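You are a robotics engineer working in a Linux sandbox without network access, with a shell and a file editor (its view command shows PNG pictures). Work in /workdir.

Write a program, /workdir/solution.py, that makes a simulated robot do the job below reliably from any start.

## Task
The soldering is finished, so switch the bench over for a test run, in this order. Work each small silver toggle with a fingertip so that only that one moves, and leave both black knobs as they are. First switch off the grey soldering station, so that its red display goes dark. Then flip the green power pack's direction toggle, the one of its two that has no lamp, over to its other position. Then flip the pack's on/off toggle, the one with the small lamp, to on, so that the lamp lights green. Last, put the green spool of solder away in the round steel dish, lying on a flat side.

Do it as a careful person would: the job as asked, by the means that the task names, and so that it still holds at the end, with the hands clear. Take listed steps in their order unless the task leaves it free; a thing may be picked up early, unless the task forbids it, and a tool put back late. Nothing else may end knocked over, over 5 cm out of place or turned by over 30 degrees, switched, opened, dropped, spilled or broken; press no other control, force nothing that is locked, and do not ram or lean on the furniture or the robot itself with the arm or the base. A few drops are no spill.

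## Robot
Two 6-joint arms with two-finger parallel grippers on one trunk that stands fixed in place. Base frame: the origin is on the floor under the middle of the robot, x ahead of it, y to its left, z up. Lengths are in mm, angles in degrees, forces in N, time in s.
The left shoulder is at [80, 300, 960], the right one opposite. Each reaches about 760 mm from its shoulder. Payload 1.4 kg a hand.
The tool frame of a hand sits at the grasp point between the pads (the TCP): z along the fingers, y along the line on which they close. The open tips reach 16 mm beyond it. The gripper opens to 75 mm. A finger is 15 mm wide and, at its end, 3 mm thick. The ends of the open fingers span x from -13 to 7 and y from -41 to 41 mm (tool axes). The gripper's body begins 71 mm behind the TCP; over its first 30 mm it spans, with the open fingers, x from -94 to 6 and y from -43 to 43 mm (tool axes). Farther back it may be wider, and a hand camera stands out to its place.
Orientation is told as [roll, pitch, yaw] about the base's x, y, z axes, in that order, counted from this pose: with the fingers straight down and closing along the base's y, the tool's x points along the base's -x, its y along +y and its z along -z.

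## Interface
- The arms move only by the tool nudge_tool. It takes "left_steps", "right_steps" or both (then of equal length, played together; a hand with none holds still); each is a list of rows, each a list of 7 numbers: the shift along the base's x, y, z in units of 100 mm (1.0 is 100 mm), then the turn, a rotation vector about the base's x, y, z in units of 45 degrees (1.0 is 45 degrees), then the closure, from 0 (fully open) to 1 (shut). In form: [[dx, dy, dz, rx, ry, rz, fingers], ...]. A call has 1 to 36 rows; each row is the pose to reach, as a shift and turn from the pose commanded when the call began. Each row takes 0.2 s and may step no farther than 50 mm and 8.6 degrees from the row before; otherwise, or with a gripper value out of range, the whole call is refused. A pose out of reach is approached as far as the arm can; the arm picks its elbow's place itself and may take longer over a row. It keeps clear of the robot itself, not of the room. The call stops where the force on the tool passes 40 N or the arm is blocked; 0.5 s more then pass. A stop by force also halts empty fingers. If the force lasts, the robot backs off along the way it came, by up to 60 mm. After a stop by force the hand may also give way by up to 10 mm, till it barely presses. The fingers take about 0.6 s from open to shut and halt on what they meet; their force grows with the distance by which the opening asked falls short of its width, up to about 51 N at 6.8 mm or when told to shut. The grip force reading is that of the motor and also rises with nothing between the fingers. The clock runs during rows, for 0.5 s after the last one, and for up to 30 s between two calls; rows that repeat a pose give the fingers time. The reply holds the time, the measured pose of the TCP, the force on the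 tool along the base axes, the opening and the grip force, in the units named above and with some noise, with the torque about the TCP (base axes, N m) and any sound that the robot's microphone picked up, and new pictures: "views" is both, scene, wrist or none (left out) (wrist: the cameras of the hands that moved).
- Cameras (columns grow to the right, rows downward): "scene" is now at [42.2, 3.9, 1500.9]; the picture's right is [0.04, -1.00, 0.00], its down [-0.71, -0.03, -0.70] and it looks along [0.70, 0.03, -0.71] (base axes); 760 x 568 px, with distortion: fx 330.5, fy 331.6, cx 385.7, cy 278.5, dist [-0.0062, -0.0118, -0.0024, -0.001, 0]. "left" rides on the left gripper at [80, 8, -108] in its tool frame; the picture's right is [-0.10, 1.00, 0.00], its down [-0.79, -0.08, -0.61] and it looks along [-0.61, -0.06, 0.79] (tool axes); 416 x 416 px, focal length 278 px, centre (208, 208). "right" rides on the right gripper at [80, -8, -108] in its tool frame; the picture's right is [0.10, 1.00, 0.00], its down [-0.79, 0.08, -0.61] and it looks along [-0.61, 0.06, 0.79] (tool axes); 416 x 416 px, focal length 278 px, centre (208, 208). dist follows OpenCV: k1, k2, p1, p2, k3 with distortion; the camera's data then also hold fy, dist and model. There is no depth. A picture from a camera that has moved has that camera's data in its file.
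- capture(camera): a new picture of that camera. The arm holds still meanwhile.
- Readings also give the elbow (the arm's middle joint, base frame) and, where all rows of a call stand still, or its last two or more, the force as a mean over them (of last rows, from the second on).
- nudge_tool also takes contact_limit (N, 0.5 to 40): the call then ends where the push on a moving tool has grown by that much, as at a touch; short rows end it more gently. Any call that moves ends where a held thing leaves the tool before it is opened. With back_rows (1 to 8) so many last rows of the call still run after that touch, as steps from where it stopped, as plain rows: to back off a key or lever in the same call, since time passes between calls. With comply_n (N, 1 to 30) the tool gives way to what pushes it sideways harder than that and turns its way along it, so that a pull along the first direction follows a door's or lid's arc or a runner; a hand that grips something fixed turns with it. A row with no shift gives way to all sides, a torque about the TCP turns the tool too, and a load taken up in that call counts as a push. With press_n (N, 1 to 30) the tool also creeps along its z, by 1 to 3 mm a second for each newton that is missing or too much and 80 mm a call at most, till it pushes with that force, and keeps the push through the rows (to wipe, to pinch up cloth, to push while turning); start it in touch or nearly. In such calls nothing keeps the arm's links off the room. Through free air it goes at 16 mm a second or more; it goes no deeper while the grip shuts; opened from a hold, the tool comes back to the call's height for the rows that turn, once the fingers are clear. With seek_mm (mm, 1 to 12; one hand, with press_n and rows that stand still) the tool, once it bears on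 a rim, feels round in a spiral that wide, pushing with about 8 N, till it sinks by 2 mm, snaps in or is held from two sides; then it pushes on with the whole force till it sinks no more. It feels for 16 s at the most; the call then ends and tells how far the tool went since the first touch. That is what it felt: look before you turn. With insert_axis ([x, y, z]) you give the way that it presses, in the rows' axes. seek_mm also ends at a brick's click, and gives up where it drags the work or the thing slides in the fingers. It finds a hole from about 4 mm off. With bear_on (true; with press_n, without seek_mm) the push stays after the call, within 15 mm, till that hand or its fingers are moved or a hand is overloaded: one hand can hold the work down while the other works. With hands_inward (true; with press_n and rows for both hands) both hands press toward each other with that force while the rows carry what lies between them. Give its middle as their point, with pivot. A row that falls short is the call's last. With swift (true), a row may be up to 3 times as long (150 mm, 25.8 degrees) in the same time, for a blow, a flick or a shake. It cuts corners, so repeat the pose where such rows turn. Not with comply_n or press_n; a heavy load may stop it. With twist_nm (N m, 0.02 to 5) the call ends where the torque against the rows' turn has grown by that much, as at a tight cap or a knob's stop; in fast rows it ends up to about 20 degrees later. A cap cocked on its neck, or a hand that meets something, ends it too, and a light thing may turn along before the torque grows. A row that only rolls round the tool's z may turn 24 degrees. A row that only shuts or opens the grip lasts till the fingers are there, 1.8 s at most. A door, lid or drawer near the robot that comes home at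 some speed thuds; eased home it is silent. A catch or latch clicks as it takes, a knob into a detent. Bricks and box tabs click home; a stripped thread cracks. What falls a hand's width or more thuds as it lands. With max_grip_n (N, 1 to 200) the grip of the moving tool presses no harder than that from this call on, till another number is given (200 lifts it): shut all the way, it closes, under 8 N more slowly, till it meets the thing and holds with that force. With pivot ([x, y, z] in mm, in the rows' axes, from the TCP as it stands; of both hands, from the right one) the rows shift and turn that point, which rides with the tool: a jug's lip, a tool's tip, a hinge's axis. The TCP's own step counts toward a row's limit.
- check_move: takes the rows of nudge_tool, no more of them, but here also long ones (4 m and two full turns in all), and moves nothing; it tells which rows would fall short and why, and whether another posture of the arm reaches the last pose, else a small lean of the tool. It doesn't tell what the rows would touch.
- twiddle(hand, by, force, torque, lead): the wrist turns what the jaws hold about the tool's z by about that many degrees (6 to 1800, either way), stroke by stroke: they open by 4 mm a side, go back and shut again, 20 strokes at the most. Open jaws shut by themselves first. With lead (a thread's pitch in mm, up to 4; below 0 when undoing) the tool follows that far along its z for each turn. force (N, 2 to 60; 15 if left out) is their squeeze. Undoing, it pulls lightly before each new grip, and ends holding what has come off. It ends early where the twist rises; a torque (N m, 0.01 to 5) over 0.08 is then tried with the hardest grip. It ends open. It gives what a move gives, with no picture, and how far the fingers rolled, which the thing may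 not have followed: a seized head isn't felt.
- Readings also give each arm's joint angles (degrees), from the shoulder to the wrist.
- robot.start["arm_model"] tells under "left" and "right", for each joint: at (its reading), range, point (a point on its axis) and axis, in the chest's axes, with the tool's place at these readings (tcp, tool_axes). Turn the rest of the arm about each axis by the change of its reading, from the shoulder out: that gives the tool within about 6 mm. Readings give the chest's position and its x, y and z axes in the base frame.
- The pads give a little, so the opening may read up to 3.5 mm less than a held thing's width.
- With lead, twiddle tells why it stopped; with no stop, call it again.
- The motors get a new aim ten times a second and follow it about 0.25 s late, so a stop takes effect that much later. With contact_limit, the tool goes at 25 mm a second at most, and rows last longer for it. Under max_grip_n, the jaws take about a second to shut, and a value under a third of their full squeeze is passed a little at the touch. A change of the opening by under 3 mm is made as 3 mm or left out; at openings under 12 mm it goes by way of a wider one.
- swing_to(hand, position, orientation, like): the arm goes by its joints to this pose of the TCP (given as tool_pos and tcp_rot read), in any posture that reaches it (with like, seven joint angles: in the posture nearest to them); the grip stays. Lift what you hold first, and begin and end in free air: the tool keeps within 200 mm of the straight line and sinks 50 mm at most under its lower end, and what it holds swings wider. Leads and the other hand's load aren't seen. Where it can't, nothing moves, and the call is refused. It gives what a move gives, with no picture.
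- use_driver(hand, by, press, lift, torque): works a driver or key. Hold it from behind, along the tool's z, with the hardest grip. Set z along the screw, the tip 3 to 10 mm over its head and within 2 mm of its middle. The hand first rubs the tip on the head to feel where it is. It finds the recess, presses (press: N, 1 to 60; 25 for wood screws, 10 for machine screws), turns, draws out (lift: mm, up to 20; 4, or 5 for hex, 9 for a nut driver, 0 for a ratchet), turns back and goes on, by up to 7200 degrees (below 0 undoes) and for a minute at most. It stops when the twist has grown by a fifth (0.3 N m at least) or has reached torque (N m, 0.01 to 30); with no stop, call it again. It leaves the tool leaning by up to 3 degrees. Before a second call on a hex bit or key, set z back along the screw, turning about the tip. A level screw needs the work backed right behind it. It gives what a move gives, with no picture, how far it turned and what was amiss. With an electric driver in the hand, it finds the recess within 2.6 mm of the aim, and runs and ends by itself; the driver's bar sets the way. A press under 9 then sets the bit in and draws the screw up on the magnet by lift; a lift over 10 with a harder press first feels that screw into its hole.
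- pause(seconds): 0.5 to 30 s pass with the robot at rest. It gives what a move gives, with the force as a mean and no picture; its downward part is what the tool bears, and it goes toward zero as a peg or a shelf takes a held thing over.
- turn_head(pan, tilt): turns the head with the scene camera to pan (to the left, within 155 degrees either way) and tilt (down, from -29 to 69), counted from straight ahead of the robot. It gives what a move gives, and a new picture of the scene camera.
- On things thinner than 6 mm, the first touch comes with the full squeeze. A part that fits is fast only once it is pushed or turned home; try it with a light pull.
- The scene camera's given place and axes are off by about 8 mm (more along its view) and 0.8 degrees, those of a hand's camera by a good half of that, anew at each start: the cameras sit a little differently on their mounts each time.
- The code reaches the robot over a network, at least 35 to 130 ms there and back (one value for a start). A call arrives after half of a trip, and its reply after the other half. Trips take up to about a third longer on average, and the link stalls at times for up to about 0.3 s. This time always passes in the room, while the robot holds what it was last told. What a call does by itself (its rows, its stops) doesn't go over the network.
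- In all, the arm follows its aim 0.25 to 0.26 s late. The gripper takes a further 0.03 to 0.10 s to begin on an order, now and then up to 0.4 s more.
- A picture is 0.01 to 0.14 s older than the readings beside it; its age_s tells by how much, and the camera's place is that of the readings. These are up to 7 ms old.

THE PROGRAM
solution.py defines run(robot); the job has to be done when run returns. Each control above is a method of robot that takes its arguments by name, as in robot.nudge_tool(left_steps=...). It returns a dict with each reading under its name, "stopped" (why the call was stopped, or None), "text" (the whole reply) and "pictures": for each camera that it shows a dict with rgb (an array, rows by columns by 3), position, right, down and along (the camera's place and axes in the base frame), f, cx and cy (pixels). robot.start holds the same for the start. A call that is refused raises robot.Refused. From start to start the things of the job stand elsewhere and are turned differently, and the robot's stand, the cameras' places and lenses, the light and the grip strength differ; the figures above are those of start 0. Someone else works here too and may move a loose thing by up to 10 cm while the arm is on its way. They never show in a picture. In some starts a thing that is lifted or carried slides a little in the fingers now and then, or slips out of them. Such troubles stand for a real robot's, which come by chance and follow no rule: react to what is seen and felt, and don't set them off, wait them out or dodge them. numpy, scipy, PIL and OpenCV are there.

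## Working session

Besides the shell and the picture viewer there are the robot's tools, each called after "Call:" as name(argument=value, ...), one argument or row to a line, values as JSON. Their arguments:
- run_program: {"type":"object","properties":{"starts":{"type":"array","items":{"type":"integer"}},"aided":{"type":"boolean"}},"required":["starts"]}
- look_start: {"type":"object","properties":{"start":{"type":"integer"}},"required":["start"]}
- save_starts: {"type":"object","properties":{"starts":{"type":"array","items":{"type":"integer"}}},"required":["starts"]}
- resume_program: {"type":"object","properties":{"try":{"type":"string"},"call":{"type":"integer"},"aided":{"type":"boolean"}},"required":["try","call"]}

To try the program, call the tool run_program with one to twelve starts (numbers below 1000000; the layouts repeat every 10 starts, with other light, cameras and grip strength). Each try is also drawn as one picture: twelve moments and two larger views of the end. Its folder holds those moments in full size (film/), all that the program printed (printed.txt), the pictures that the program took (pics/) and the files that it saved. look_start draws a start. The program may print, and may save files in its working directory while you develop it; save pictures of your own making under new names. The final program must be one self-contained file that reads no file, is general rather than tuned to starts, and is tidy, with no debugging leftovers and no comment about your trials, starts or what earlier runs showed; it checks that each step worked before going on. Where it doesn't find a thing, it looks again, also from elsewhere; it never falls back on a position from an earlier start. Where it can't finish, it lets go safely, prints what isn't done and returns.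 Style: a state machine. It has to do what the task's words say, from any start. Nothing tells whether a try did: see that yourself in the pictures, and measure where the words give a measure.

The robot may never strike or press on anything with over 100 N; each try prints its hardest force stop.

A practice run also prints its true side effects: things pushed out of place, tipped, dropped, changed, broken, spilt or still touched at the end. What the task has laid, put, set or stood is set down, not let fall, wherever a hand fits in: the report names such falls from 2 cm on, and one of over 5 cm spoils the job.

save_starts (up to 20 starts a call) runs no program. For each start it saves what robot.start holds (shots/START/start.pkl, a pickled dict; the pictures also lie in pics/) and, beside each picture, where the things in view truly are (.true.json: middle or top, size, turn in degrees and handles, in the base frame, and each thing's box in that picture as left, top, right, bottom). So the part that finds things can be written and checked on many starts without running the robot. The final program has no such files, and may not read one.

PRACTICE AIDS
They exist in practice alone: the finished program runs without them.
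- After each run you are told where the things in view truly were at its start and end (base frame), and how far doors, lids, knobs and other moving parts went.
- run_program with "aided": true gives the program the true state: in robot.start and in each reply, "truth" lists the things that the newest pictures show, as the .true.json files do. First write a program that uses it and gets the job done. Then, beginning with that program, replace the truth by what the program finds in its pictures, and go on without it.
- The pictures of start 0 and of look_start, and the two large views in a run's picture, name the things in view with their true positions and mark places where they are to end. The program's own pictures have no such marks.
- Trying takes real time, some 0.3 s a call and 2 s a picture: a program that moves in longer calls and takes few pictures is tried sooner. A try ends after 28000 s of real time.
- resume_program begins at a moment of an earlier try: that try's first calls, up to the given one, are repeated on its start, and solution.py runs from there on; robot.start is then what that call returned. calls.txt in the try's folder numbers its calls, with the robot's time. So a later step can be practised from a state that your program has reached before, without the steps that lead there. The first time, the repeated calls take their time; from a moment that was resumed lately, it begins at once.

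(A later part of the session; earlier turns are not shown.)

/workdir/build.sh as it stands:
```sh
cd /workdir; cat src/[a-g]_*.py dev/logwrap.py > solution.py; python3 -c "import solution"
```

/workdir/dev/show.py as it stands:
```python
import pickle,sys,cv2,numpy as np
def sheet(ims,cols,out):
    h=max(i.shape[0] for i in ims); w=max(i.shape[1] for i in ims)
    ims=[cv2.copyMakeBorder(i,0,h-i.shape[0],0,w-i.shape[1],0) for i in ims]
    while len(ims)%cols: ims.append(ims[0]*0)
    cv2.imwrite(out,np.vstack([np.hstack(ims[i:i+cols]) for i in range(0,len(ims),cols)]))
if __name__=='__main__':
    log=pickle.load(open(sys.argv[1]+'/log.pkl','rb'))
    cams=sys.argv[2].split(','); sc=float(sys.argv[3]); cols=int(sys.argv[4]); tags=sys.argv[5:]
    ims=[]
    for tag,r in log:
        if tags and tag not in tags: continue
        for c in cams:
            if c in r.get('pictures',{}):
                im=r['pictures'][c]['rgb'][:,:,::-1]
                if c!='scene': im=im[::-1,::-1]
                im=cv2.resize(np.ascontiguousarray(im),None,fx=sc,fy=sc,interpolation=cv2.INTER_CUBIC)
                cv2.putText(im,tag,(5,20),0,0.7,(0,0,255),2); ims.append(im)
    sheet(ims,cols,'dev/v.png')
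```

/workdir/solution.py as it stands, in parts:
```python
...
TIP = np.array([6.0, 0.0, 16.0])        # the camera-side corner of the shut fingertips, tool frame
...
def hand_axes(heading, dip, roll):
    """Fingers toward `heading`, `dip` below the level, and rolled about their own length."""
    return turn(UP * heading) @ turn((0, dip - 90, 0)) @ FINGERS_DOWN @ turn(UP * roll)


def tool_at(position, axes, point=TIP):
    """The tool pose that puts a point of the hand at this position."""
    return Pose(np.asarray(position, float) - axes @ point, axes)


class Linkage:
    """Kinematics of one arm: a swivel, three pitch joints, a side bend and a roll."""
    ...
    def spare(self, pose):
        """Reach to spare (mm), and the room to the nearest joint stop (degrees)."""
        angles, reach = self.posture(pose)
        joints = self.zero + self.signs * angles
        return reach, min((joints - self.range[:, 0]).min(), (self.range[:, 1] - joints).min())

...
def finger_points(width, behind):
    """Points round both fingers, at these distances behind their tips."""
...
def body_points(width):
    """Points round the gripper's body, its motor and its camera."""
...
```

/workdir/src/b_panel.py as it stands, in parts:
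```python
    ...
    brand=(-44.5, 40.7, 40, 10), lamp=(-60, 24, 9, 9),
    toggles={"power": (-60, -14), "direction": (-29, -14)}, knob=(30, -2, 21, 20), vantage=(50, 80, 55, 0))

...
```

```bash
cd /workdir && cat src/c_arm.py src/d_hand.py
```

```text
# ---------------------------------------------------------------- the arms

FINGERS_DOWN = np.diag([-1.0, 1.0, -1.0])
TIP = np.array([6.0, 0.0, 16.0])        # the camera-side corner of the shut fingertips, tool frame
OPEN_WIDTH = 75.0
MOVING_JOINTS = [0, 1, 3, 4, 5, 6]


def hand_axes(heading, dip, roll):
    """Fingers toward `heading`, `dip` below the level, and rolled about their own length."""
    return turn(UP * heading) @ turn((0, dip - 90, 0)) @ FINGERS_DOWN @ turn(UP * roll)


def tool_at(position, axes, point=TIP):
    """The tool pose that puts a point of the hand at this position."""
    return Pose(np.asarray(position, float) - axes @ point, axes)


class Linkage:
    """Kinematics of one arm: a swivel, three pitch joints, a side bend and a roll."""

    def __init__(self, start, side):
        model = start["arm_model"][side]
        chest = Pose(np.array(start["chest position"]), np.array(start["chest axes"]).T)
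        self.at, self.range, points, axes = (np.array(model[k])[MOVING_JOINTS]
                                             for k in ("at", "range", "point", "axis"))
        self.points = chest.out(points)
        self.axes = (axes / np.linalg.norm(axes, axis=1)[:, None]) @ chest.R.T
        self.tool = chest @ Pose(np.array(model["tcp"]), np.array(model["tool_axes"]).T)
        swivel, shoulder, elbow, wrist, bend, roll = self.points
        cross = roll + self.axes[5] * ((bend - roll) @ self.axes[5])
        self.cross = self.tool.into(cross)
        self.offset = np.linalg.norm((shoulder - swivel)[:2])
        self.links = np.linalg.norm([elbow - shoulder, wrist - elbow, cross - wrist], axis=1)
        self.signs = np.sign([self.axes[0, 2], 1, 1, 1, -self.axes[4] @ self.tool.R[:, 0],
                              self.axes[5] @ self.tool.R[:, 2]])
        self.zero = self.at - self.signs * self.posture(self.tool)[0]

    def posture(self, pose):
        """The six angles that give this pose, and how much reach they leave to spare."""
        upper, fore, hand = self.links
        cross = pose.out(self.cross) - (*self.points[0, :2], self.points[1, 2])
        swivel = np.arctan2(cross[1], cross[0])
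        c, s = np.cos(swivel), np.sin(swivel)
        x, y, z = (np.array([[c, s, 0], [-s, c, 0], [0, 0, 1]]) @ pose.R).T
        dip = np.arctan2(-z[2], z[0])
        out = np.hypot(*cross[:2]) - self.offset - hand * np.cos(dip)
        high = cross[2] + hand * np.sin(dip)
        span = np.hypot(out, high)
        flex = np.arccos(np.clip((span ** 2 - upper ** 2 - fore ** 2) / (2 * upper * fore), -1, 1))
        lift = np.arctan2(high, out) + np.arctan2(fore * np.sin(flex), upper + fore * np.cos(flex))
        under = np.array([-np.sin(dip), 0, -np.cos(dip)])
        angles = [swivel, -lift, flex, dip + lift - flex, np.arcsin(z[1]), np.arctan2(-y @ under, x @ under)]
        return np.degrees(angles), upper + fore - span

    def joints(self, pose):
        return self.zero + self.signs * self.posture(pose)[0]

    def spare(self, pose):
        """Reach to spare (mm), and the room to the nearest joint stop (degrees)."""
        angles, reach = self.posture(pose)
        joints = self.zero + self.signs * angles
        return reach, min((joints - self.range[:, 0]).min(), (self.range[:, 1] - joints).min())

    def pose(self, joints):
        pose = self.tool
        for point, axis, change in reversed(list(zip(self.points, self.axes, joints - self.at))):
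            R = turn(axis * change)
            pose = Pose(point - R @ point, R) @ pose
        return pose

    def bearing(self, position):
        x, y = (position - self.points[0])[:2]
        return np.degrees(np.arctan2(y, x))

    def arc(self, position, left=0.0, up=0.0):
        """The turns of swivel and shoulder that carry a point of the hand so far to the left and up."""
        radius = np.linalg.norm((position - self.points[0])[:2])
        return self.signs * np.degrees([left / radius, -up / (radius - self.offset), 0, 0, 0, 0])

    def eased(self, pose):
        """This pose, or else the same fingertip position with the hand as much flatter as it takes."""
        across = turn(UP * self.bearing(pose.p))[:, 1]
        for flatter in np.arange(0, 45, 0.25):
            candidate = tool_at(pose.out(TIP), turn(-across * flatter) @ pose.R)
            reach, room = self.spare(candidate)
            if reach > 1.5 and room > 1.5:
                return candidate
        raise Trouble("it is out of the arm's reach")


class Arm:
    """One arm with its gripper and camera.

    Friction makes each joint trail its aim by its SLACK. So a move leads every joint by that
    much and takes the lead back at the end, which leaves the aim where the arm stands.
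    """
    SLACK = np.array([0.18, 0.75, 0.15, 0.25, 0.25, 0.25])

    def __init__(self, robot, side):
        self.robot, self.side = robot, side
        self.linkage = Linkage(robot.start, side)
        self.read(robot.start)
        self.home = self.tool
        self.closure = 0.0
        self.mount = self.tool.inverse() @ View(robot.start["pictures"][side]).pose
        self.calibrated = False

    def read(self, reply):
        axes = Rotation.from_euler("xyz", reply[f"{self.side}_tcp_rot"], degrees=True).as_matrix()
        self.tool = Pose(np.array(reply[f"{self.side}_tool_pos"], float), axes @ FINGERS_DOWN)
        self.joints = self.linkage.joints(self.tool)
        self.width = reply[f"{self.side}_grip_width"]

    def send(self, changes, **options):
        """Play rows that change the joints' aims by these angles."""
        origin = self.linkage.pose(self.joints)
        poses = [self.linkage.pose(self.joints + change) for change in changes]
        rows = [[*(pose.p - origin.p) / 100, *turn_between(origin.R, pose.R) / 45, self.closure] for pose in poses]
        reply = self.robot.nudge_tool(**{f"{self.side}_steps": np.array(rows).tolist()}, **options)
        self.read(reply)
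        return reply

    def turn_joints(self, change, step):
        """Turn the joints in step, the hand by at most `step` mm a row and slower toward the end."""
        track = [self.linkage.pose(self.joints + k * change) for k in np.linspace(0, 1, 11)]
        rows = 10 * max(max(np.linalg.norm(a.p - b.p) / step, np.linalg.norm(turn_between(a.R, b.R)) / 6.5)
                        for a, b in zip(track, track[1:]))
        if rows > 22:
            end = self.joints + change
            self.turn_joints(change / 2, step)
            return self.turn_joints(end - self.joints, step)
        strides = np.cumsum([0.5] + [1.0] * int(rows) + [0.6, 0.3, 0.1, 0.0])
        lead = self.SLACK * np.sign(change) * (np.abs(change) > 0.05)
        if self.send([lead, *(lead + np.outer(strides / strides[-1], change)), change])["stopped"]:
            raise Trouble(f"the {self.side} arm was stopped on its way")

    def move(self, goal, step=30.0):
        self.turn_joints(self.linkage.joints(self.linkage.eased(goal)) - self.joints, step)

    def rise(self, by):
        """Lift or lower the fingertips by the shoulder alone, with the rest of the arm held stiff."""
        self.turn_joints(self.linkage.arc(self.tool.out(TIP), up=by), step=8.0)

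    def settle(self, height, within=2.0):
        for _ in range(6):
            miss = height - self.tool.out(TIP)[2]
            if abs(miss) < within:
                return
            self.rise(miss + 0.15 * max(-miss, 0))

    def swivel(self, left):
        """Swing the aim of the stiff arm sideways, and return the reply."""
        change = self.linkage.arc(self.tool.out(TIP), left=left)
        return self.send(np.outer(np.linspace(0, 1, int(abs(left) / 3) + 2)[1:], change))

    def grip(self, width, **options):
        self.closure = 1 - width / OPEN_WIDTH
        self.send(np.zeros((4, 6)), **options)

    def look(self):
        self.read(self.robot.pause(seconds=0.5))
        picture = self.robot.capture(camera=self.side)["pictures"][self.side]
        view = View(picture, self.tool @ self.mount)
        view.hidden = hand_outline(view, self.tool, self.width)
        return view

# ---------------------------------------------------------------- the hand's own shape

def finger_points(width, behind):
    """Points round both fingers, at these distances behind their tips."""
    points = []
    for back, sign in product(behind, (-1, 1)):
        thick = np.interp(back, (0, 20, 70), (1.5, 7.5, 29))
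        for x, y in product(np.linspace(TIP[0], -8 - 0.78 * back, 2 + int(back / 12)), (0, thick / 2, thick)):
            points.append((x, sign * (width / 2 + y), TIP[2] - back))
    return np.array(points)


def body_points(width):
    """Points round the gripper's body, its motor and its camera."""
    across = np.linspace(-1, 1, 9)
    points = [list(product(np.linspace(-94, 6, 9), across * 45, (-71, -86, -101))),
              list(product(np.linspace(-94, 6, 9), across * (width / 2 + 31), (-54, -80)))]
    points += [ring(radius, z, 12) + (-44, 0, 0) for z, radius in ((-125, 30), (-150, 30), (-180, 42), (-220, 45))]
    points += [ring(radius, z, 8) + (88, 0, -118) for z, radius in ((-18, 10), (0, 22), (18, 10))]
    points += [np.linspace((0, 0, -122), (70, 0, -118), 5)]
    return np.vstack(points)


def hand_outline(view, tool, width):
    """The pixels of the hand's camera that its fingers and body cover."""
    covered = np.zeros(view.rgb.shape[:2], np.uint8)
    fingers = finger_points(width, (0, 20, 70))
    for sign in (-1, 1):
        fill_hull(covered, view.pixels(tool.out(fingers[fingers[:, 1] * sign >= 0])), 1)
    reach = max(45, width / 2 + 31)
    fill_hull(covered, view.pixels(tool.out(list(product((-94, 6), (-reach, reach), (-54, -95))))), 1)
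    return cv2.dilate(covered, np.ones((5, 5))) > 0


def fingertip_pixel(grey, expected):
    """The end of the dark finger that points up the picture near this pixel, or None."""
    half, zoom = 24, 4
    left, top = np.int32(expected) - half
    window = cv2.resize(blur(grey, 0.6)[top:top + 2 * half, left:left + 2 * half], None,
                        fx=zoom, fy=zoom, interpolation=cv2.INTER_CUBIC)
    dark, light = np.percentile(window, (3, 60))
    _, parts = cv2.connectedComponents(np.uint8(window < (dark + light) / 2))
    root = parts[-1][parts[-1] > 0]
    if light < 1.4 * dark or not len(root):
        return None
    rows, columns = np.nonzero(parts == np.bincount(root).argmax())
    end = columns[rows < rows.min() + 3 * zoom]
    if rows.min() == 0 or np.ptp(end) > 9 * zoom:
        return None
    return (np.array([end.mean(), rows.min()]) + 0.5) / zoom - 0.5 + (left, top)


def calibrate(arm):
    """Learn where the camera sits on the hand, from the open fingertips against the pale bench."""
    arm.move(arm.tool.shifted(UP * max(0, arm.home.p[2] + 100 - arm.tool.p[2])))
    tips = np.array([TIP + (0, sign * (arm.width / 2 + 1), 0) for sign in (-1, 1)])
    inward = -np.sign(arm.home.p[1])
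    palest = 0
    for number, (ahead, aside) in enumerate(((50, 0), (80, 30), (60, 60), (100, 0), (30, 90), (110, 70))):
        arm.move(Pose(arm.home.p + (ahead, aside * inward, 150), hand_axes(0, 65, 0)))
        view = arm.look()
        palest = np.maximum(palest, view.rgb.mean(-1))
        found = [fingertip_pixel(palest, pixel) for pixel in view.pixels(arm.tool.out(tips))]
        if number == 0 or any(pixel is None for pixel in found):
            continue
        fit = least_squares(lambda x: (view.pixels(arm.tool.out(tips - x)) - found).ravel(), np.zeros(3))
        if np.abs(fit.fun).max() < 2 and np.linalg.norm(fit.x) < 15:
            arm.mount = arm.mount.shifted(fit.x)
            arm.calibrated = True
            print('mount', fit.x, fit.fun, number); note('mount', arm.side, arm.mount.p, arm.mount.R)
            return
    raise Trouble(f"the {arm.side} camera does not show the fingertips")


# ---------------------------------------------------------------- keeping clear

def risk(margin, wanted):
    """A cost that is 1 at the wanted margin and rises steeply below it."""
    return (wanted / margin) ** 2 if margin > 1 else wanted ** 2 * (3 - 2 * margin)


def gap_to_box(points, pose, panel):
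    beyond = np.abs(pose.into(points) + UP * panel.size[2] / 2) - np.array(panel.size) / 2
    return np.linalg.norm(np.maximum(beyond, 0), axis=1) + np.minimum(beyond.max(1), 0)


def gap_to_post(points, top, radius):
    """Distance to an upright cylinder, given the middle of its top."""
    beyond = np.column_stack([np.linalg.norm((points - top)[:, :2], axis=1) - radius, points[:, 2] - top[2]])
    return np.linalg.norm(np.maximum(beyond, 0), axis=1) + np.minimum(beyond.max(1), 0)


def gap_to_panels(points, placed, spared=None):
    """The least distance to the boxes, their knobs and every lever but the spared one."""
    gaps = []
    for panel, pose in placed:
        x, y, radius, top = panel.knob
        gaps += [gap_to_box(points, pose, panel), gap_to_post(points, pose.out((x, y, top)), radius)]
        for toggle, side in product(panel.toggles, (-1, 1)):
            if (panel.name, toggle) != spared:
                end = pose.out(panel.lever(toggle, side, [LEVER_LENGTH + LEVER_RADIUS])[0])
                gaps.append(gap_to_post(points, end, LEVER_RADIUS))
    return np.min(gaps)
```

```bash
cd /workdir && cat src/e_toggle.py src/f_spool.py
```

```text
# ---------------------------------------------------------------- flipping a toggle

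class Stroke:
    """A fingertip's sweep across one lever, toward +y (side 1) or -y (side -1) of its panel.

    The arm is held stiff and only swivels. Its posture is the hand's turn aside, its dip and
    its roll, and how far the tip reaches past the lever. With the gripper open, the lower
    finger alone does the work and the hand rides higher.
    """
    START, CONTACT, END = -19.0, -6.0, 14.0

    def __init__(self, linkage, panel, pose, toggle, side, width, posture):
        self.linkage, self.width, self.posture = linkage, width, posture
        aside, dip, roll, self.past = posture
        x, y = panel.toggles[toggle]
        bearing = linkage.bearing(pose.out((x, y, 0)))
        outward, left, _ = turn(UP * bearing).T
        axes = hand_axes(bearing + aside, dip, roll)
        self.finger = TIP - (0, np.sign(axes[2, 1]) * (width / 2 + 1.5) * bool(width), 0)
        self.contact = pose.out((x, y + side * self.CONTACT, 17.0 + 7.0 * axes[2, 2])) + self.past * outward
        self.tool = tool_at(self.contact, axes, self.finger)
        self.way = np.sign(left @ pose.R[:, 1] * side)
        self.facing = axes[:, 0] @ pose.R[:, 1] * side

    def tool_for(self, along, above=0.0):
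        """The tool's pose with the fingertip so far past the lever's pivot, and so high over its track."""
        arc = self.linkage.arc(self.contact, left=self.way * (along - self.CONTACT), up=above)
        return self.linkage.pose(self.linkage.joints(self.tool) + arc)

    def progress(self, tool):
        """Where the fingertip is: beyond its track, along it, and above it."""
        finger, shoulder = tool.out(self.finger), (*self.linkage.points[0, :2], self.linkage.points[1, 2])
        radius = np.linalg.norm(self.contact - shoulder)
        swing = np.radians(self.linkage.bearing(finger) - self.linkage.bearing(self.contact))
        return np.array([np.linalg.norm(finger - shoulder) - radius,
                         self.CONTACT + self.way * radius * swing, (finger - self.contact)[2]])


def plan_stroke(linkage, placed, panel, toggle, side, earlier=None):
    """The best stroke: in easy reach, clear of all else, the fingers' straight edge leading."""
    pose = placed[panel.name][1]
    clouds = {width: np.vstack([finger_points(width, np.arange(20, 71, 10)), body_points(width)])
              for width in (0.0, OPEN_WIDTH)}

    def cost(posture, width):
        stroke = Stroke(linkage, panel, pose, toggle, side, width, posture)
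        reach, room = linkage.spare(stroke.tool)
        cloud, ahead = stroke.tool.out(clouds[width]), pose.R[:, 1] * side
        swept = np.vstack([cloud + ahead * (along - stroke.CONTACT) for along in (stroke.START, 0, stroke.END)])
        gap = gap_to_panels(swept, placed.values(), (panel.name, toggle))
        camera_height = (stroke.tool.out((80, 0, -108)) - stroke.contact)[2]
        stroke.info = (width, *posture, gap, reach, room, stroke.facing, camera_height); cost.last = stroke
        return (risk(reach, 4) + risk(gap, 5) + risk(room, 3) + risk(stroke.past, 2.5) + risk(camera_height, 12)
                + 0.02 * (stroke.past - 6) ** 2 * (1 + 9 * (width == 0)) + 6 * (1 - stroke.facing))

    if earlier:
        posture, width = earlier.posture, earlier.width
    else:
        options = [((aside, dip, roll, 6), width) for aside, dip, roll, width in
                   product((-15, 0, 15), range(4, 80, 8), (-100, -70, 70, 100), clouds) if dip < 30 or not width]
        posture, width = min(options, key=lambda option: cost(*option))
    simplex = posture + np.vstack([np.zeros(4), np.diag((4, 3, 5, -1))])
    best = minimize(cost, posture, (width,), "Nelder-Mead", options=dict(initial_simplex=simplex, maxfev=150))
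    if best.fun > 25:
        raise Trouble(f"the {panel.name}'s toggle is out of reach")
    cost(best.x, width); cost.last.info += (best.fun,)
    return cost.last


# ---------------------------------------------------------------- the spool and the dish

SPOOL_RADIUS, SPOOL_HEIGHT = 25.0, 28.0
DISH_RADIUS, DISH_HEIGHT, DISH_FLOOR = 74.0, 42.0, 2.0
FLANGES = np.vstack([ring(SPOOL_RADIUS, z * SPOOL_HEIGHT / 2, 48) for z in (-1, 1)])


def green_pixels(view):
    red, green, blue = cv2.split(blur(view.rgb, 0.6))
    return cv2.morphologyEx(np.uint8((green > 1.2 * red + 2) & (green > 1.05 * blue) & ~view.hidden),
                            cv2.MORPH_OPEN, np.ones((2, 2)))


def fit_spool(view, green, guess, loose):
    """Fit the outline of both flanges round the green near a guess: the misfit (mm) and the pose.

    `loose` tells how far (mm, degrees) each part of the pose may well be from the guess.
    """
    directions = ring(1.0, count=32)[:, :2]
    blind = np.pad(view.hidden[1:-1, 1:-1], 1, constant_values=True)
    blind = cv2.dilate(np.uint8(blind), np.ones((5, 5))) > 0

    def moved(x):
        return Pose(guess.p + x[:3], turn(x[3:]) @ guess.R)

    x = np.zeros(6)
    for margin in (1.6, 1.3):
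        near = np.zeros_like(green)
        fill_hull(near, view.pixels(moved(x).out(FLANGES * margin)), 1)
        found = np.argwhere(green & near)[:, ::-1]
        if len(found) < 25:
            return np.inf, guess
        ends = found[(found @ directions.T).argmax(0)]
        clear = ~blind[ends[:, 1], ends[:, 0]]
        if clear.sum() < 12:
            return np.inf, guess
        extent = (ends * directions).sum(1) + 0.3

        def misses(x):
            return ((view.pixels(moved(x).out(FLANGES)) @ directions.T).max(0) - extent)[clear]

        x = least_squares(lambda x: np.r_[misses(x), 2 * x / loose], x, loss="soft_l1").x
    scale = np.linalg.norm(guess.p - view.pose.p) / view.focal[0]
    return np.sqrt(np.mean(misses(x) ** 2) * scale ** 2 + np.sum((x / loose) ** 2) / 9), moved(x)


def green_spots(view, green, bench):
    """Places on the bench with a green patch of about a flange's size, the likeliest first."""
    _, _, stats, middles = cv2.connectedComponentsWithStats(green)
    spots = []
    for area, middle in zip(stats[1:, cv2.CC_STAT_AREA], middles[1:]):
        place = view.on_level(middle, bench + SPOOL_RADIUS)[0]
        share = area / max(cv2.contourArea(np.float32(view.pixels(place + ring(SPOOL_RADIUS)))), 1)
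        if 0.2 < share < 3:
            spots.append((abs(np.log(share)), place))
    return [place for _, place in sorted(spots, key=lambda spot: spot[0])]


def find_spool(view, bench, near, within):
    """The spool's pose (z along its axis), flat or on its rims, in a close view; or None."""
    green = green_pixels(view)
    fits = [(np.inf, None)]
    for place in green_spots(view, green, bench):
        if np.linalg.norm((place - near)[:2]) > within:
            continue
        guess = level((*place[:2], bench + SPOOL_HEIGHT / 2))
        fits.append(fit_spool(view, green, guess, np.array([60, 60, 15, 4, 4, 1])))
        if min(misfit for misfit, _ in fits) < 1.0:
            break
        for yaw in range(0, 180, 30):
            guess = Pose(place, turn(UP * yaw) @ turn((0, 90, 0)))
            fits.append(fit_spool(view, green, guess, np.array([60, 60, 15, 4, 4, 40])))
    misfit, pose = min(fits, key=lambda fit: fit[0])
    print('spool fits', np.round(sorted(f[0] for f in fits)[:4], 2).tolist(), pose and (pose.p, pose.R[:, 2]))
    return pose if misfit < 2.0 else None


def find_dish(view, near, within, heights, cell):
    """The middle of the dish's rim, a disc of plain steel amid yellow wood; or None."""
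    red, green, blue = cv2.split(blur(view.rgb, 0.7))
    yellow = np.clip(np.log(((red + green) / 2 + 10) / (blue + 10)), -0.1, 0.45)
    rim = int((DISH_RADIUS + 10) / cell)
    radius = cell * np.hypot(*np.mgrid[-rim:rim + 1, -rim:rim + 1])
    bands = [np.float32((radius >= DISH_RADIUS + low) & (radius < DISH_RADIUS + high))
             for low, high in ((1, 9), (-9, -1), (-DISH_RADIUS, -9))]
    steps = rim + int(within / cell)
    y, x = np.mgrid[-steps:steps + 1, -steps:steps + 1] * cell
    best = (0.0, None)
    for z in heights:
        grid = view.on_level(view.pixels(near), z)[0] + np.dstack([x, y, 0 * x])
        found, seen = view.sample(yellow, grid)
        shares = [cv2.matchTemplate(np.float32(seen), band / band.sum(), cv2.TM_CCORR) for band in bands]
        wood, wall, floor = (cv2.matchTemplate(found * seen, band / band.sum(), cv2.TM_CCORR) / (share + 0.02)
                             for band, share in zip(bands, shares))
        scores = (wood - (wall + floor) / 2) * np.minimum(2.5 * np.minimum(*shares[:2]), 1)
        _, score, _, (i, j) = cv2.minMaxLoc(scores)
        if score > best[0]:
            best = (score, grid[j + rim, i + rim])
    print('dish', best)
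    return best[1] if best[0] > 0.11 else None


def plan_hand(linkage, point, dips, obstacles):
    """The pose with the grasp point here, the jaws level, that best keeps clear of the obstacles."""
    cloud = np.vstack([finger_points(OPEN_WIDTH, np.arange(0, 71, 10)), body_points(OPEN_WIDTH)])
    bearing, best = linkage.bearing(point), (np.inf, None)
    for aside, dip in product(range(-60, 61, 5), dips):
        tool = Pose(point, hand_axes(bearing + aside, dip, 0))
        reach, room = np.min([linkage.spare(tool.shifted(UP * up)) for up in (0, 70)], axis=0)
        if reach > 2 and room > 3:
            gap = obstacles(tool.out(cloud))
            cost = risk(reach, 8) + risk(room, 5) + risk(gap, 12) + (aside / 45) ** 2 + (max(dips) - dip) / 25
            if cost < best[0]:
                best = (cost, tool); info = (aside, dip, reach, room, gap, cost)
    if best[0] > 100:
        raise Trouble("the hand cannot get there")
    print('plan_hand', np.array(info))
    return best[1]
```

```bash
cd /workdir && cat src/g_job.py dev/logwrap.py dev/pics.py
```

```text
# ---------------------------------------------------------------- the job

@dataclass
class Switch:
    """One toggle to flip, toward +y (side 1) or -y (side -1) of its panel; side 0 is not yet known."""
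    task: str
    panel: Panel
    toggle: str
    side: int
    is_done: callable


class Job:
    """A state machine: each state is a method that returns the next state, or None at the end."""
    HEAD_AIMS = ((0, 42), (-20, 48), (20, 48), (0, 30), (-40, 42))
    MOST_SETBACKS = 6

    def __init__(self, robot):
        self.robot = robot
        self.left, self.right = Arm(robot, "left"), Arm(robot, "right")
        self.switches = [
            Switch("switch off the soldering station", STATION, "power", -1,
                   lambda view, pose: not display_is_lit(view, pose)),
            Switch("flip the direction toggle", PACK, "direction", 0, self.direction_is_flipped),
            Switch("switch on the power pack", PACK, "power", 1, lamp_is_lit)]
        self.placed = {}            # each panel with its level pose
        self.setbacks = 0
        self.stowed = False

    def run(self):
        state = self.survey_panels
        while state:
            try:
                print('STATE', state.__name__, now())
                state = state()
            except (Trouble, self.robot.Refused) as trouble:
                print(f"{state.__name__}: {trouble}")
                self.setbacks += 1
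                state = self.recover if state != self.give_up else None
        for task in [switch.task for switch in self.switches] + ["put the spool in the dish"] * (not self.stowed):
            print(f"Not done: {task}")

    def scenes(self):
        for number in range(len(self.HEAD_AIMS)):
            pan, tilt = self.HEAD_AIMS[(number + self.setbacks) % len(self.HEAD_AIMS)]
            yield View(self.robot.turn_head(pan=pan, tilt=tilt)["pictures"]["scene"])

    @property
    def bench(self):
        return self.placed[PACK.name][1].p[2] - PACK.size[2]

    # -------- the toggles

    def survey_panels(self):
        for view in self.scenes():
            heights = np.array([850, 900, 950])
            for panel in (PACK, STATION):
                _, rough = search_panel(view, panel, np.array([650, 0, 900]), 420, range(0, 360, 10), heights, 4)
                score, pose = search_panel(view, panel, rough.p, 30, rough.yaw + np.arange(-8, 9, 2),
                                           rough.p[2] + np.arange(-40, 41, 10) * (panel is PACK), 2)
                print('scene', panel.name, score, pose.p, pose.yaw)
                if score < 0.4:
                    break
                self.placed[panel.name] = (panel, pose)
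                heights = [self.bench + STATION.size[2]]
            else:
                return self.inspect_switch
        raise Trouble("the power pack and the soldering station are not both in sight")

    def look_at_panel(self, search):
        """A picture from the left hand, and the exact pose in it of the present switch's panel."""
        view, panel = self.left.look(), self.switches[0].panel
        pose = None if search else track_panel(view, panel, self.close[panel.name][1])
        if pose is None:
            guess = self.close[panel.name][1]
            score, rough = search_panel(view, panel, guess.p, 70, guess.yaw + np.arange(-12, 13, 4),
                                        guess.p[2] + np.arange(-50, 41, 10), 2)
            pose = track_panel(view, panel, rough)
            print('search', score, rough.p)
        if pose is None:
            raise Trouble(f"the hand's camera does not find the {panel.name}")
        fix = pose @ self.close[panel.name][1].inverse()
        self.close = {name: (other, fix @ place) for name, (other, place) in self.close.items()}
        note('pose', panel.name, pose.p, pose.R); print('pose', pose.p, turn_between(np.eye(3), pose.R))
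        return view, pose

    def direction_is_flipped(self, view, pose):
        switch, lean = self.switches[0], lean_of(view, PACK, pose, "direction")
        switch.side = switch.side or -lean
        return lean == switch.side

    def inspect_switch(self):
        arm, switch = self.left, self.switches[0]
        if not arm.calibrated:
            calibrate(arm)
        short, over, dip, roll = switch.panel.vantage
        middle = self.placed[switch.panel.name][1].p
        bearing = arm.linkage.bearing(middle)
        arm.closure = 0.0
        arm.move(tool_at(middle + turn(UP * bearing) @ (-short, 0, over), hand_axes(bearing, dip, roll)))
        self.close = dict(self.placed)
        view, pose = self.look_at_panel(search=True)
        self.placed = {name: (panel, place.shifted(pose.p - middle)) for name, (panel, place) in self.placed.items()}
        self.stroke = None
        if not switch.is_done(view, pose):
            self.strokes += 1
            if self.strokes > 5:
                raise Trouble("the toggle does not go over")
            return self.hover_over_toggle
        self.switches.pop(0)
        self.setbacks = self.strokes = 0
        return self.inspect_switch if self.switches else self.survey_spool

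    strokes = 0

    def replan(self):
        switch = self.switches[0]
        self.stroke = plan_stroke(self.left.linkage, self.close, switch.panel, switch.toggle, switch.side, self.stroke)
        print('  plan', np.array(self.stroke.info), 'progress', self.stroke.progress(self.left.tool))
        return self.stroke

    def hover_over_toggle(self):
        arm, stroke = self.left, self.replan()
        arm.closure = 1 - stroke.width / OPEN_WIDTH
        arm.move(stroke.tool_for(stroke.START, above=45))
        for number in range(6):
            self.look_at_panel(search=False)
            stroke = self.replan()
            beyond, along, above = stroke.progress(arm.tool)
            if number and abs(beyond) < 1.8 and abs(along - stroke.START) < 4:
                return self.lower_finger
            arm.move(stroke.tool_for(stroke.START, above=28), step=10)
        raise Trouble("the fingertip does not come to its place over the toggle")

    def lower_finger(self):
        arm, switch, stroke = self.left, self.switches[0], self.stroke
        for _ in range(3):
            arm.settle(arm.tool.out(TIP)[2] - stroke.progress(arm.tool)[2])
            _, pose = self.look_at_panel(search=False)
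            stroke = Stroke(arm.linkage, switch.panel, pose, switch.toggle, switch.side, stroke.width, stroke.posture)
            beyond, along, above = stroke.progress(arm.tool)
            print('  progress', stroke.progress(arm.tool))
            if abs(above) < 3:
                break
        if abs(beyond) > 3.5 or along > stroke.START + 8 or abs(above) > 4.5:
            raise Trouble("the fingertip is not beside the lever")
        self.stroke = stroke
        return self.sweep

    def sweep(self):
        """Push until the toggle clicks, ease off, and lift the finger out."""
        arm, stroke = self.left, self.stroke
        start = aimed = stroke.progress(arm.tool)[1]
        for aim in (19, 24, 29):
            reply = arm.swivel(stroke.way * (aim - aimed))
            aimed = aim
            print('  sweep', aim, stroke.progress(arm.tool), reply['left_wrist_force'], 'click' in reply['text'])
            if "click" in reply["text"] or reply["stopped"] or stroke.progress(arm.tool)[1] > stroke.END:
                break
        arm.swivel(stroke.way * (stroke.progress(arm.tool)[1] - aimed - 6))
        print('  eased', stroke.progress(arm.tool))
        arm.rise(50)
        return self.inspect_switch

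    # -------- the spool

    def survey_spool(self):
        for arm in (self.left, self.right):
            park(arm)
        for view in self.scenes():
            self.dish = find_dish(view, np.array([620, -100, self.bench + DISH_HEIGHT]), 400,
                                  [self.bench + DISH_HEIGHT], 4)
            spots = [place for place in green_spots(view, green_pixels(view), self.bench)
                     if gap_to_panels(place[None], self.placed.values()) > 30
                     and np.linalg.norm(place - self.right.linkage.points[1]) < 850]
            print('spots', spots)
            if spots and self.dish is not None:
                self.spool = level(spots[0] - UP * (SPOOL_RADIUS - SPOOL_HEIGHT / 2))
                return self.approach_spool
        raise Trouble("the spool and the dish are not both in sight")

    def obstacles(self, points, floor):
        rim = self.dish + ring(DISH_RADIUS, count=60)
        to_rim = np.linalg.norm((points[:, None] - rim)[..., :2], axis=2).min(1)
        to_dish = np.hypot(to_rim, np.maximum(points[:, 2] - self.dish[2], 0)).min()
        return min(to_dish, gap_to_panels(points, self.placed.values()), points[-120:, 2].min() - floor)

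    def plan_grasp(self):
        floor = self.spool.p[2] - SPOOL_HEIGHT / 2
        return plan_hand(self.right.linkage, self.spool.p + UP * 9, np.arange(30, 69, 2),
                         lambda points: self.obstacles(points, floor))

    def approach_spool(self):
        arm = self.right
        if not arm.calibrated:
            calibrate(arm)
        grasp = self.plan_grasp()
        arm.move(grasp.shifted(UP * 90 - turn(UP * arm.linkage.bearing(grasp.p))[:, 0] * 30))
        for number in range(5):
            view = arm.look()
            self.spool = find_spool(view, self.spool.p[2] - SPOOL_HEIGHT / 2, self.spool.p, 160)
            if self.spool is None:
                raise Trouble("the hand's camera does not find the spool")
            grasp = self.plan_grasp()
            print('  off', grasp.p - arm.tool.p, turn_between(arm.tool.R, grasp.R))
            if np.linalg.norm((grasp.p - arm.tool.p)[:2]) < 5 and np.linalg.norm(turn_between(arm.tool.R, grasp.R)) < 8:
                self.grasp = Pose(grasp.p, arm.tool.R)
                return self.grip_spool
            arm.move(grasp.shifted(UP * 55), step=15)
        raise Trouble("the hand does not come to its place over the spool")

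    def grip_spool(self):
        arm = self.right
        arm.move(self.grasp.shifted(UP * 7), step=10)
        spool = find_spool(arm.look(), self.spool.p[2] - SPOOL_HEIGHT / 2, self.spool.p, 40)
        print('  in jaws', spool and arm.tool.into(spool.p), self.grasp.p - arm.tool.p)
        arm.settle(self.grasp.out(TIP)[2])
        arm.grip(0)
        print('  width', arm.width, self.grasp.p - arm.tool.p)
        arm.look()
        self.held = arm.tool.inverse() @ self.spool
        return self.carry_spool

    def carry_spool(self):
        arm = self.right
        dip = np.degrees(np.arcsin(-self.grasp.R[2, 2]))
        floor = self.spool.p[2] - SPOOL_HEIGHT / 2
        self.dish = np.array([*self.dish[:2], floor + DISH_HEIGHT])
        lift = DISH_HEIGHT + 22
        arm.move(arm.tool.shifted(UP * lift), step=12)
        arm.settle(self.grasp.out(TIP)[2] + lift, 5)
        print('  lifted', arm.width, arm.tool.p - self.grasp.p); arm.look()
        for number in range(4):
            goal = plan_hand(arm.linkage, np.array([*self.dish[:2], self.grasp.p[2] + DISH_FLOOR]), [dip],
                             lambda points: self.obstacles(points, floor))
            print('  off', goal.p - arm.tool.p)
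            if number and np.linalg.norm((goal.p - arm.tool.p)[:2]) < 8:
                break
            start, end = arm.tool, goal.shifted(UP * lift)
            legs = int(np.linalg.norm(end.p - start.p) / 90) + 1
            for k in np.linspace(0, 1, legs + 1)[1:]:
                arm.move(Pose(start.p + k * (end.p - start.p), turn(k * turn_between(start.R, end.R)) @ start.R), 20)
                print('  leg', arm.width, arm.tool.p - end.p)
            dish = find_dish(arm.look(), self.dish, 110, self.dish[2] + np.arange(-15, 16, 5), 2)
            if dish is not None:
                self.dish = dish
        self.goal = goal
        return self.set_down

    def set_down(self):
        arm = self.right
        arm.move(self.goal.shifted(UP * 15), step=10)
        print('  low', arm.tool.p - self.goal.p, arm.width)
        for k in range(7):
            before = arm.tool.p[2]
            reply = arm.send(np.outer([0.5, 1], arm.linkage.arc(arm.tool.p, up=-6)))
            print('  down', arm.tool.p - self.goal.p, arm.width, reply['right_wrist_force'])
        arm.look()
        arm.send(np.outer([0.5, 1], arm.linkage.arc(arm.tool.p, up=10)))
        arm.grip(OPEN_WIDTH)
        print('  open', arm.tool.p - self.goal.p, arm.width)
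        arm.move(arm.tool.shifted(UP * 70), step=12)
        view = arm.look()
        find_spool(view, self.goal.p[2] - 23, self.goal.p, 80)
        find_dish(view, self.dish, 110, self.dish[2] + np.arange(-15, 16, 5), 2)
        park(arm)
        self.stowed = True

    def recover(self):
        return None

    def give_up(self):
        return None


def park(arm):
    """Raise the open hand, and swing it out of the head's view."""
    outward = np.sign(arm.home.p[1])
    arm.closure = 0.0
    if arm.tool.p[2] < arm.home.p[2] + 90:
        arm.move(arm.tool.shifted(UP * (arm.home.p[2] + 100 - arm.tool.p[2])))
    arm.move(Pose(arm.home.p + (0, 0, 130), hand_axes(0, 75, 0)))
    if outward < 0:
        arm.turn_joints(arm.linkage.arc(arm.tool.p, left=-230), 30)


def run(robot):
    Job(robot).run()


import pickle as _pickle
np.set_printoptions(precision=1, suppress=True, linewidth=200)
LOG = []


class _Logged:
    def __init__(self, robot):
        self._robot, self.start, self.Refused = robot, robot.start, robot.Refused
        LOG.append(("start", {}, robot.start))

    def __getattr__(self, name):
        def call(**kw):
            reply = getattr(self._robot, name)(**kw)
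            LOG.append((name, kw, reply))
            return reply
        return call


def truth(name):
    for _, _, r in reversed(LOG):
        for t in r.get("truth", []):
            if t["name"] == name:
                return t


def now():
    return [x[2] for x in LOG if 'time_s' in x[2]][-1]['time_s']


def note(*a):
    LOG.append(("note", {}, {"note": a}))


_run = run


def run(robot):
    try:
        _run(_Logged(robot))
    finally:
        _pickle.dump(LOG, open("log.pkl", "wb"))
import pickle,sys,cv2,numpy as np
sys.path.insert(0,'dev')
from show import sheet
log=pickle.load(open(sys.argv[1]+'/log.pkl','rb'))
pics=[];t=0
for n,kw,r in log:
    t=r.get('time_s',t)
    if n!='start':
        for c,p in r.get('pictures',{}).items(): pics.append((t,c,p))
if len(sys.argv)==2:
    print([(i,t,c) for i,(t,c,p) in enumerate(pics)]); sys.exit()
sc=float(sys.argv[2]); cols=int(sys.argv[3]); ims=[]
idx=[]
for a in sys.argv[4:]:
    if ':' in a: idx+=list(range(len(pics)))[slice(*[int(x) if x else None for x in a.split(':')])]
    else: idx.append(int(a))
for i in idx:
    t,c,p=pics[i]
    im=np.asarray(p['rgb'])[:,:,::-1]
    if c!='scene': im=im[::-1,::-1]
    else: im=cv2.resize(np.ascontiguousarray(im),(557,416))[:,70:486]
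    im=cv2.resize(np.ascontiguousarray(im),None,fx=sc,fy=sc,interpolation=cv2.INTER_CUBIC)
    cv2.putText(im,'%d t%.0f %s'%(i,t,c),(5,20),0,0.6,(0,0,255),2); ims.append(im)
sheet(ims,cols,'dev/v.png')
```

```bash
cd /workdir && ls runs shots shots/2 shots/2/pics dev && cat shots/2/pics/000_scene.true.json | head -c 3000; echo; cat runs/010_start2/printed.txt | tail -60
```

```text
dev:
ba0.pkl
base.py
exp1.py
exp2.py
exp3.py
exp4.py
exp5.py
joints.py
kin.py
logwrap.py
m1.png
pics.py
plotid.py
rect0.py
show.py
t_crop.py
t_hand.py
t_insp.py
t_kin.py
t_look.py
t_plan.py
t_plan2.py
t_scene.py
t_sd.py
t_sd2.py
t_sd3.py
v.png
z0.png

runs:
002_start1
003_start0
004_start5
005_start0
006_start0
007_start0
007_start2
007_start5
008_start0
008_start2
009_start2
010_start2
010_start3
011_start2

shots:
0
1
10
11
12
13
14
15
16
17
18
19
2
3
4
5
6
7
8
9

shots/2:
pics
start.pkl

shots/2/pics:
000_left.json
000_left.png
000_left.true.json
000_right.json
000_right.png
000_right.true.json
000_scene.json
000_scene.png
000_scene.true.json
{"time_s": 0.0, "things": [{"name": "direction switch", "centre": [611.0, 42.0, 914.0], "handles": [[611.0, 41.0, 918.0]], "moves": "turns", "axis": [-1.0, 0.0, 0.0], "pivot": [611.0, 46.0, 904.0], "now": -0.0, "shut_open": [0.0, 40.0]}, {"name": "power pack switch", "centre": [580.0, 42.0, 914.0], "handles": [[580.0, 41.0, 918.0]], "moves": "turns", "axis": [-1.0, 0.0, 0.0], "pivot": [580.0, 46.0, 904.0], "now": -0.0, "shut_open": [0.0, 40.0], "box": [359, 296, 365, 303]}, {"name": "spool of solder", "centre": [740.0, -391.0, 866.0], "size": [72.0, 56.0, 32.0], "yaw": 128.0, "tilt": 0, "foot_top_z": [850.0, 882.0], "box": [538, 252, 558, 271]}, {"name": "parts dish", "top": [553.0, -203.0, 864.0], "size": [94.0, 94.0], "yaw": -169.0}, {"name": "power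 pack cord", "centre": [538.0, 298.0, 863.0], "corners": [[520.0, 437.0, 894.0], [520.0, 437.0, 901.0], [590.0, 116.0, 866.0], [590.0, 116.0, 866.0]], "top_z": 930.0, "box": [146, 309, 326, 341]}, {"name": "steel parts dish", "centre": [553.0, -203.0, 871.0], "size": [150.0, 146.0, 42.0], "yaw": -169.0, "tilt": 0, "foot_top_z": [850.0, 892.0], "box": [449, 290, 527, 354]}, {"name": "power pack plug", "centre": [520.0, 448.0, 960.0], "size": [36.0, 40.0, 43.0], "yaw": 0.0, "tilt": 90, "foot_top_z": [940.0, 980.0], "box": [129, 306, 151, 319]}, {"name": "soldering station plug", "centre": [630.0, 448.0, 960.0], "size": [36.0, 40.0, 43.0], "yaw": 0.0, "tilt": 90, "foot_top_z": [940.0, 980.0]}, {"name": "soldering station cord", "centre": [690.0, 303.0, 862.0], "corners": [[630.0, 437.0, 894.0], [629.0, 437.0, 887.0], [805.0, 146.0, 866.0], [805.0, 146.0, 866.0]], "top_z": 930.0, "box": [194, 243, 324, 298]}, {"name": "red feeder wire", "centre": [546.0, 3.0, 854.0], "corners": [[551.0, 51.0, 863.0], [517.0, 23.0, 852.0], [591.0, -46.0, 857.0], [591.0, -46.0, 857.0]], "top_z": 865.0, "box": [357, 313, 406, 345]}, {"name": "steel gluing weight", "centre": [700.0, -150.0, 860.0], "size": [50.0, 25.0, 20.0], "yaw": 0.0, "tilt": 0, "foot_top_z": [850.0, 870.0], "box": [443, 266, 458, 287]}, {"name": "black feeder wire", "centre": [568.0, -4.0, 854.0], "corners": [[554.0, 34.0, 865.0], [540.0, 18.0, 853.0], [599.0, -47.0, 857.0], [599.0, -47.0, 857.0]], "top_z": 865.0, "box": [366, 310, 406, 335]}, {"name": "power pack", "centre": [640.0, 60.0, 876.0], "size": [170.0, 110.0, 52.0], "yaw": 0.0, "tilt": 0, "foot_top_z": [850.0, 902.0], "box": [325, 255, 382, 327]}, {"name": "throttle knob", "centre": [670.0, 58.0, 911.0], "handles": [[670.0, 58.0, 913.0]], "moves": "turns", "axis":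 [0.0, 0.0, -1.0], "pivot": [670.0, 58.0, 901.0], "now": 0.0, "shut_open": [0.0, 270.0], "box": [347, 260, 368, 278]}, {"name": "brown box van", "centre": [700.0, -69.0, 869.0], "size": [61.0, 18.0, 22.0], "yaw": 0.0, "tilt": 0, "foot_top_z": [858.0, 880.0], "box": [410, 261, 420, 286]}, {"name": "medium track section", "centre": [780.0, -215.0, 851.0], "size": [110.0, 16.0, 3.0], "yaw": 0.0, "tilt": 0, "foot_top_z": [850.0, 853.0], "
pose [847.4  73.  915.9] [-4.1  2.   1.3]
  plan [ 75.   15.8   2.4 -94.3   4.    5.9   4.9  23.1   1.   49.5   1.9] progress [ -2.7 -21.5  41.9]
pose [846.8  72.8 916. ] [-4.5  2.2  1.3]
  plan [ 75.   15.8   2.6 -94.8   4.2   6.1   5.   22.5   1.   50.7   1.8] progress [ -0.6 -18.4  26.5]
STATE lower_finger 24.2
pose [847.4  75.2 915.6] [-4.9  2.4  1.9]
  progress [ -0.1 -16.3   1.8]
STATE sweep 27.0
  sweep 19 [0.2 7.7 5. ] [-5.6, 3.3, 1.0] True
  eased [0.6 5.3 6.5]
STATE inspect_switch 35.2
search 0.47535327076911926 [861.4  84.5 898.3]
pose [845.4  81.1 910.9] [-2.3  2.8  3.8]
STATE inspect_switch 38.1
search 0.5135419964790344 [640.5  58.6 922.9]
pose [647.8  56.5 916.2] [-2.1 -0.5  4.7]
lean direction {-1: 19.269436802478193, 1: 6.366429999056789}
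STATE hover_over_toggle 44.0
  plan [ 0.  13.1 48.5 70.3  6.2  9.2 15.4 39.8  1.  76.4  0.7] progress [-32.6  34.4  66.3]
search 0.39414238929748535 [635.1  60.7 896.2]
pose [637.   60.6 893.3] [-1.2  0.9  4.2]
  plan [ 0.  14.7 52.6 73.8  6.2  9.9 16.8 41.1  1.  85.9  0.6] progress [  8.8 -17.3  50.8]
pose [636.9  64.  894. ] [-1.2  1.1  4.4]
  plan [ 0.  14.7 52.9 74.   6.2  9.9 16.8 41.1  1.  86.5  0.6] progress [  0.9 -22.5  22.7]
STATE lower_finger 52.0
pose [637.6  65.2 894.5] [-0.8  0.7  4.6]
  progress [  0.8 -23.    0.2]
STATE sweep 56.8
  sweep 19 [ 2.1 14.9  3.2] [0.6, -0.2, 0.8] True
  eased [ 1.5 11.7  1.9]
STATE inspect_switch 65.1
search 0.48143818974494934 [643.1  60.3 896.2]
pose [642.9  61.3 897.7] [-1.2  2.1  4.9]
lean direction {-1: 1.6689150713051961, 1: 18.25602115312619}
STATE inspect_switch 69.1
search 0.473971426486969 [637.9  61.4 887.7]
pose [637.9  62.1 889. ] [-0.5  3.1  4.8]
STATE hover_over_toggle 71.8
  plan [ 0.  29.5 47.3 88.9  6.1 20.7 39.  52.3  1.  90.2  0.3] progress [-9.7 39.7 73.8]
pose [638.1  65.4 893.8] [-1.7  0.2  4. ]
  plan [ 0.  27.1 48.6 87.1  6.1 21.7 41.2 52.1  1.  90.5  0.3] progress [  2.1 -22.2  39.3]
pose [639.2  68.7 894.1] [-1.6  0.3  4.4]
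  plan [ 0.  27.2 48.5 87.2  6.1 21.6 41.1 52.1  1.  90.4  0.3] progress [ -0.5 -22.7  32.7]
STATE lower_finger 79.7
pose [639.5  69.7 894.6] [-1.2 -0.1  4.4]
  progress [ -0.5 -23.6  -1.4]
STATE sweep 86.6
  sweep 19 [2.8 9.4 0.1] [1.6, -3.5, 1.1] True
  eased [ 2.1  4.1 -0.9]
STATE inspect_switch 95.5
search 0.5303394794464111 [642.8  62.7 899. ]
pose [644.5  62.8 898.5] [-0.9  1.8  4.9]
STATE survey_spool 99.7
dish (0.16958928108215332, array([ 556. , -196. ,  888.5]))
spots [array([ 742.4, -396.2,  871.5])]
STATE approach_spool 113.6
mount [ 2.  -0.5 -0.7] [ 0.  -0.1 -0.   0.1] 2
approach_spool: the hand cannot get there
STATE recover 123.6
Not done: put the spool in the dish
```

View /workdir/start0/pics/000_scene.png

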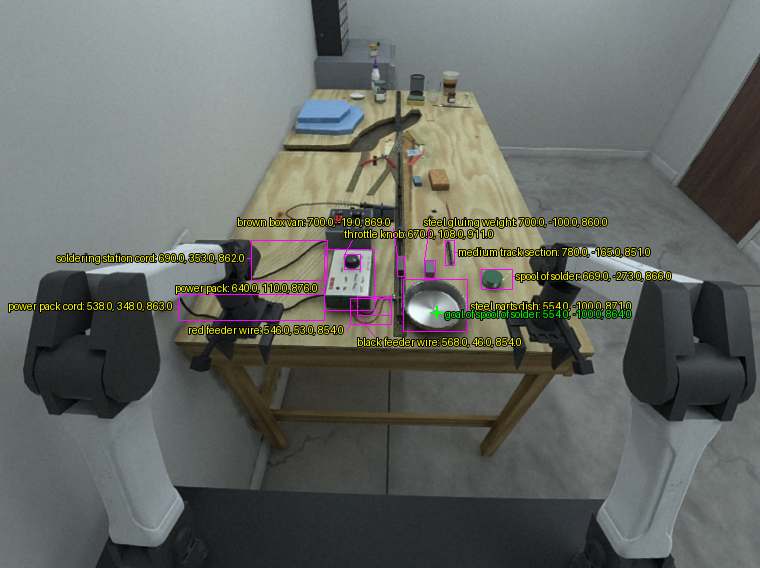

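```bash
cd /workdir && sed -i 's/vantage=(50, 80, 55, 0)/vantage=(75, 90, 52, 0)/' src/b_panel.py && sh build.sh && cat > dev/t_reach.py <<'E'
import sys,pickle,json,numpy as np
sys.path.insert(0,'.')
from solution import *
st=pickle.load(open('shots/2/start.pkl','rb'))
L=Linkage(st,'right')
print(L.range, L.links, L.offset)
cloud=np.vstack([finger_points(75,np.arange(0,71,10)),body_points(75)])
for r in range(400,780,20):
    p=np.array([80+r,-300,876.])
    out=[]
    for d in (-4,6):
        best=None
        for dip in np.arange(90,0,-0.5):
            t=tool_at(p,hand_axes(0,dip,0),np.array([0,0,d]))
            reach,room=L.spare(t)
            if reach>3.5 and room>3:
                best=(dip,reach,room,t.out(body_points(75))[:,2].min()-850,t.out(TIP)[2]-850);break
        out.append(best)
    print(r,np.array(out[0]),np.array(out[1]))
for s in range(10):
    T={t['name']:t for t in json.load(open(f'shots/{s}/pics/000_scene.true.json'))['things']}
    for c in ('right','left'):
        T.update({t['name']:t for t in json.load(open(f'shots/{s}/pics/000_{c}.true.json'))['things']})
    sp=T.get('spool of solder');d=T['steel parts dish']
    print(s,sp and (sp['centre'],sp['yaw'],round(np.hypot(sp['centre'][0]-80,sp['centre'][1]+300))),d['centre'],sp and round(np.hypot(sp['centre'][0]-d['centre'][0],sp['centre'][1]-d['centre'][1])))
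E
python3 dev/t_reach.py
```

```text
[[-148.  173.]
 [ -88.  118.]
 [   2.  175.]
 [ -88.   88.]
 [   2.  178.]
 [-118.  118.]] [264.  252.3  74.1] 20.000000000000007
400 [90.  46.9 18.1 76.   6. ] [90.  43.5 16.  86.  16. ]
420 [90.  27.9 13.  76.   6. ] [90.  24.7 10.7 86.  16. ]
440 [90.   8.9  5.2 76.   6. ] [89.5  7.7  3.8 85.9 15.9]
460 [86.   4.9  6.2 75.5  5.6] [85.5  4.4  5.1 85.3 15.6]
480 [81.   5.3 11.4 74.4  5.3] [81.   3.7  8.8 84.3 15.2]
500 [76.5  4.3 15.1 73.2  5.2] [76.   5.6 15.5 82.8 14.8]
520 [72.   3.7 19.2 71.7  5.1] [72.   3.6 18.1 81.2 14.6]
540 [67.   5.4 26.1 69.7  5.2] [67.5  4.1 23.4 79.1 14.5]
560 [62.5  5.1 27.8 65.9  5.5] [63.   4.7 27.2 76.  14.4]
580 [58.   4.7 27.3 55.5  5.9] [58.5  5.2 28.1 65.2 14.3]
600 [53.5  4.1 26.2 44.9  6.4] [54.   5.6 28.6 54.2 14.4]
620 [48.5  5.1 27.8 33.   7. ] [49.5  5.5 28.4 43.  14.5]
640 [43.5  5.3 28.1 21.   7.9] [45.   4.7 27.3 31.7 14.7]
660 [38.5  4.4 26.8  9.1  8.9] [40.   5.1 27.9 19.1 15. ]
680 [33.   3.9 25.9 -4.2 10.1] [35.   4.2 26.4  6.5 15.3]
700 [ 26.5   4.5  26.8 -21.6  11.7] [ 29.    5.   27.7 -10.1  15.9]
720 [ 19.    4.2  26.3 -40.9  13.8] [ 22.5   4.4  26.8 -28.2  16.6]
740 [  8.    4.   26.1 -67.1  17.3] [ 14.    4.2  26.5 -50.7  17.8]
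760 None None
0 ([669.0, -273.0, 866.0], -41.0, 590) [554.0, -100.0, 871.0] 208
1 ([563.0, -305.0, 866.0], 66.0, 483) [570.0, -175.0, 871.0] 130
2 ([740.0, -391.0, 866.0], 128.0, 666) [553.0, -203.0, 871.0] 265
3 ([535.0, -202.0, 866.0], -103.0, 465) [570.0, -75.0, 871.0] 132
4 ([650.0, -284.0, 866.0], -10.0, 570) [527.0, -109.0, 871.0] 214
5 ([606.0, -316.0, 866.0], -42.0, 526) [524.0, -107.0, 871.0] 225
6 ([694.0, -347.0, 866.0], -37.0, 616) [538.0, -155.0, 871.0] 247
7 ([679.0, -290.0, 866.0], 31.0, 599) [556.0, -113.0, 871.0] 216
8 ([590.0, -290.0, 866.0], 121.0, 510) [518.0, -57.0, 871.0] 244
9 ([583.0, -325.0, 866.0], -144.0, 504) [547.0, -130.0, 871.0] 198
```

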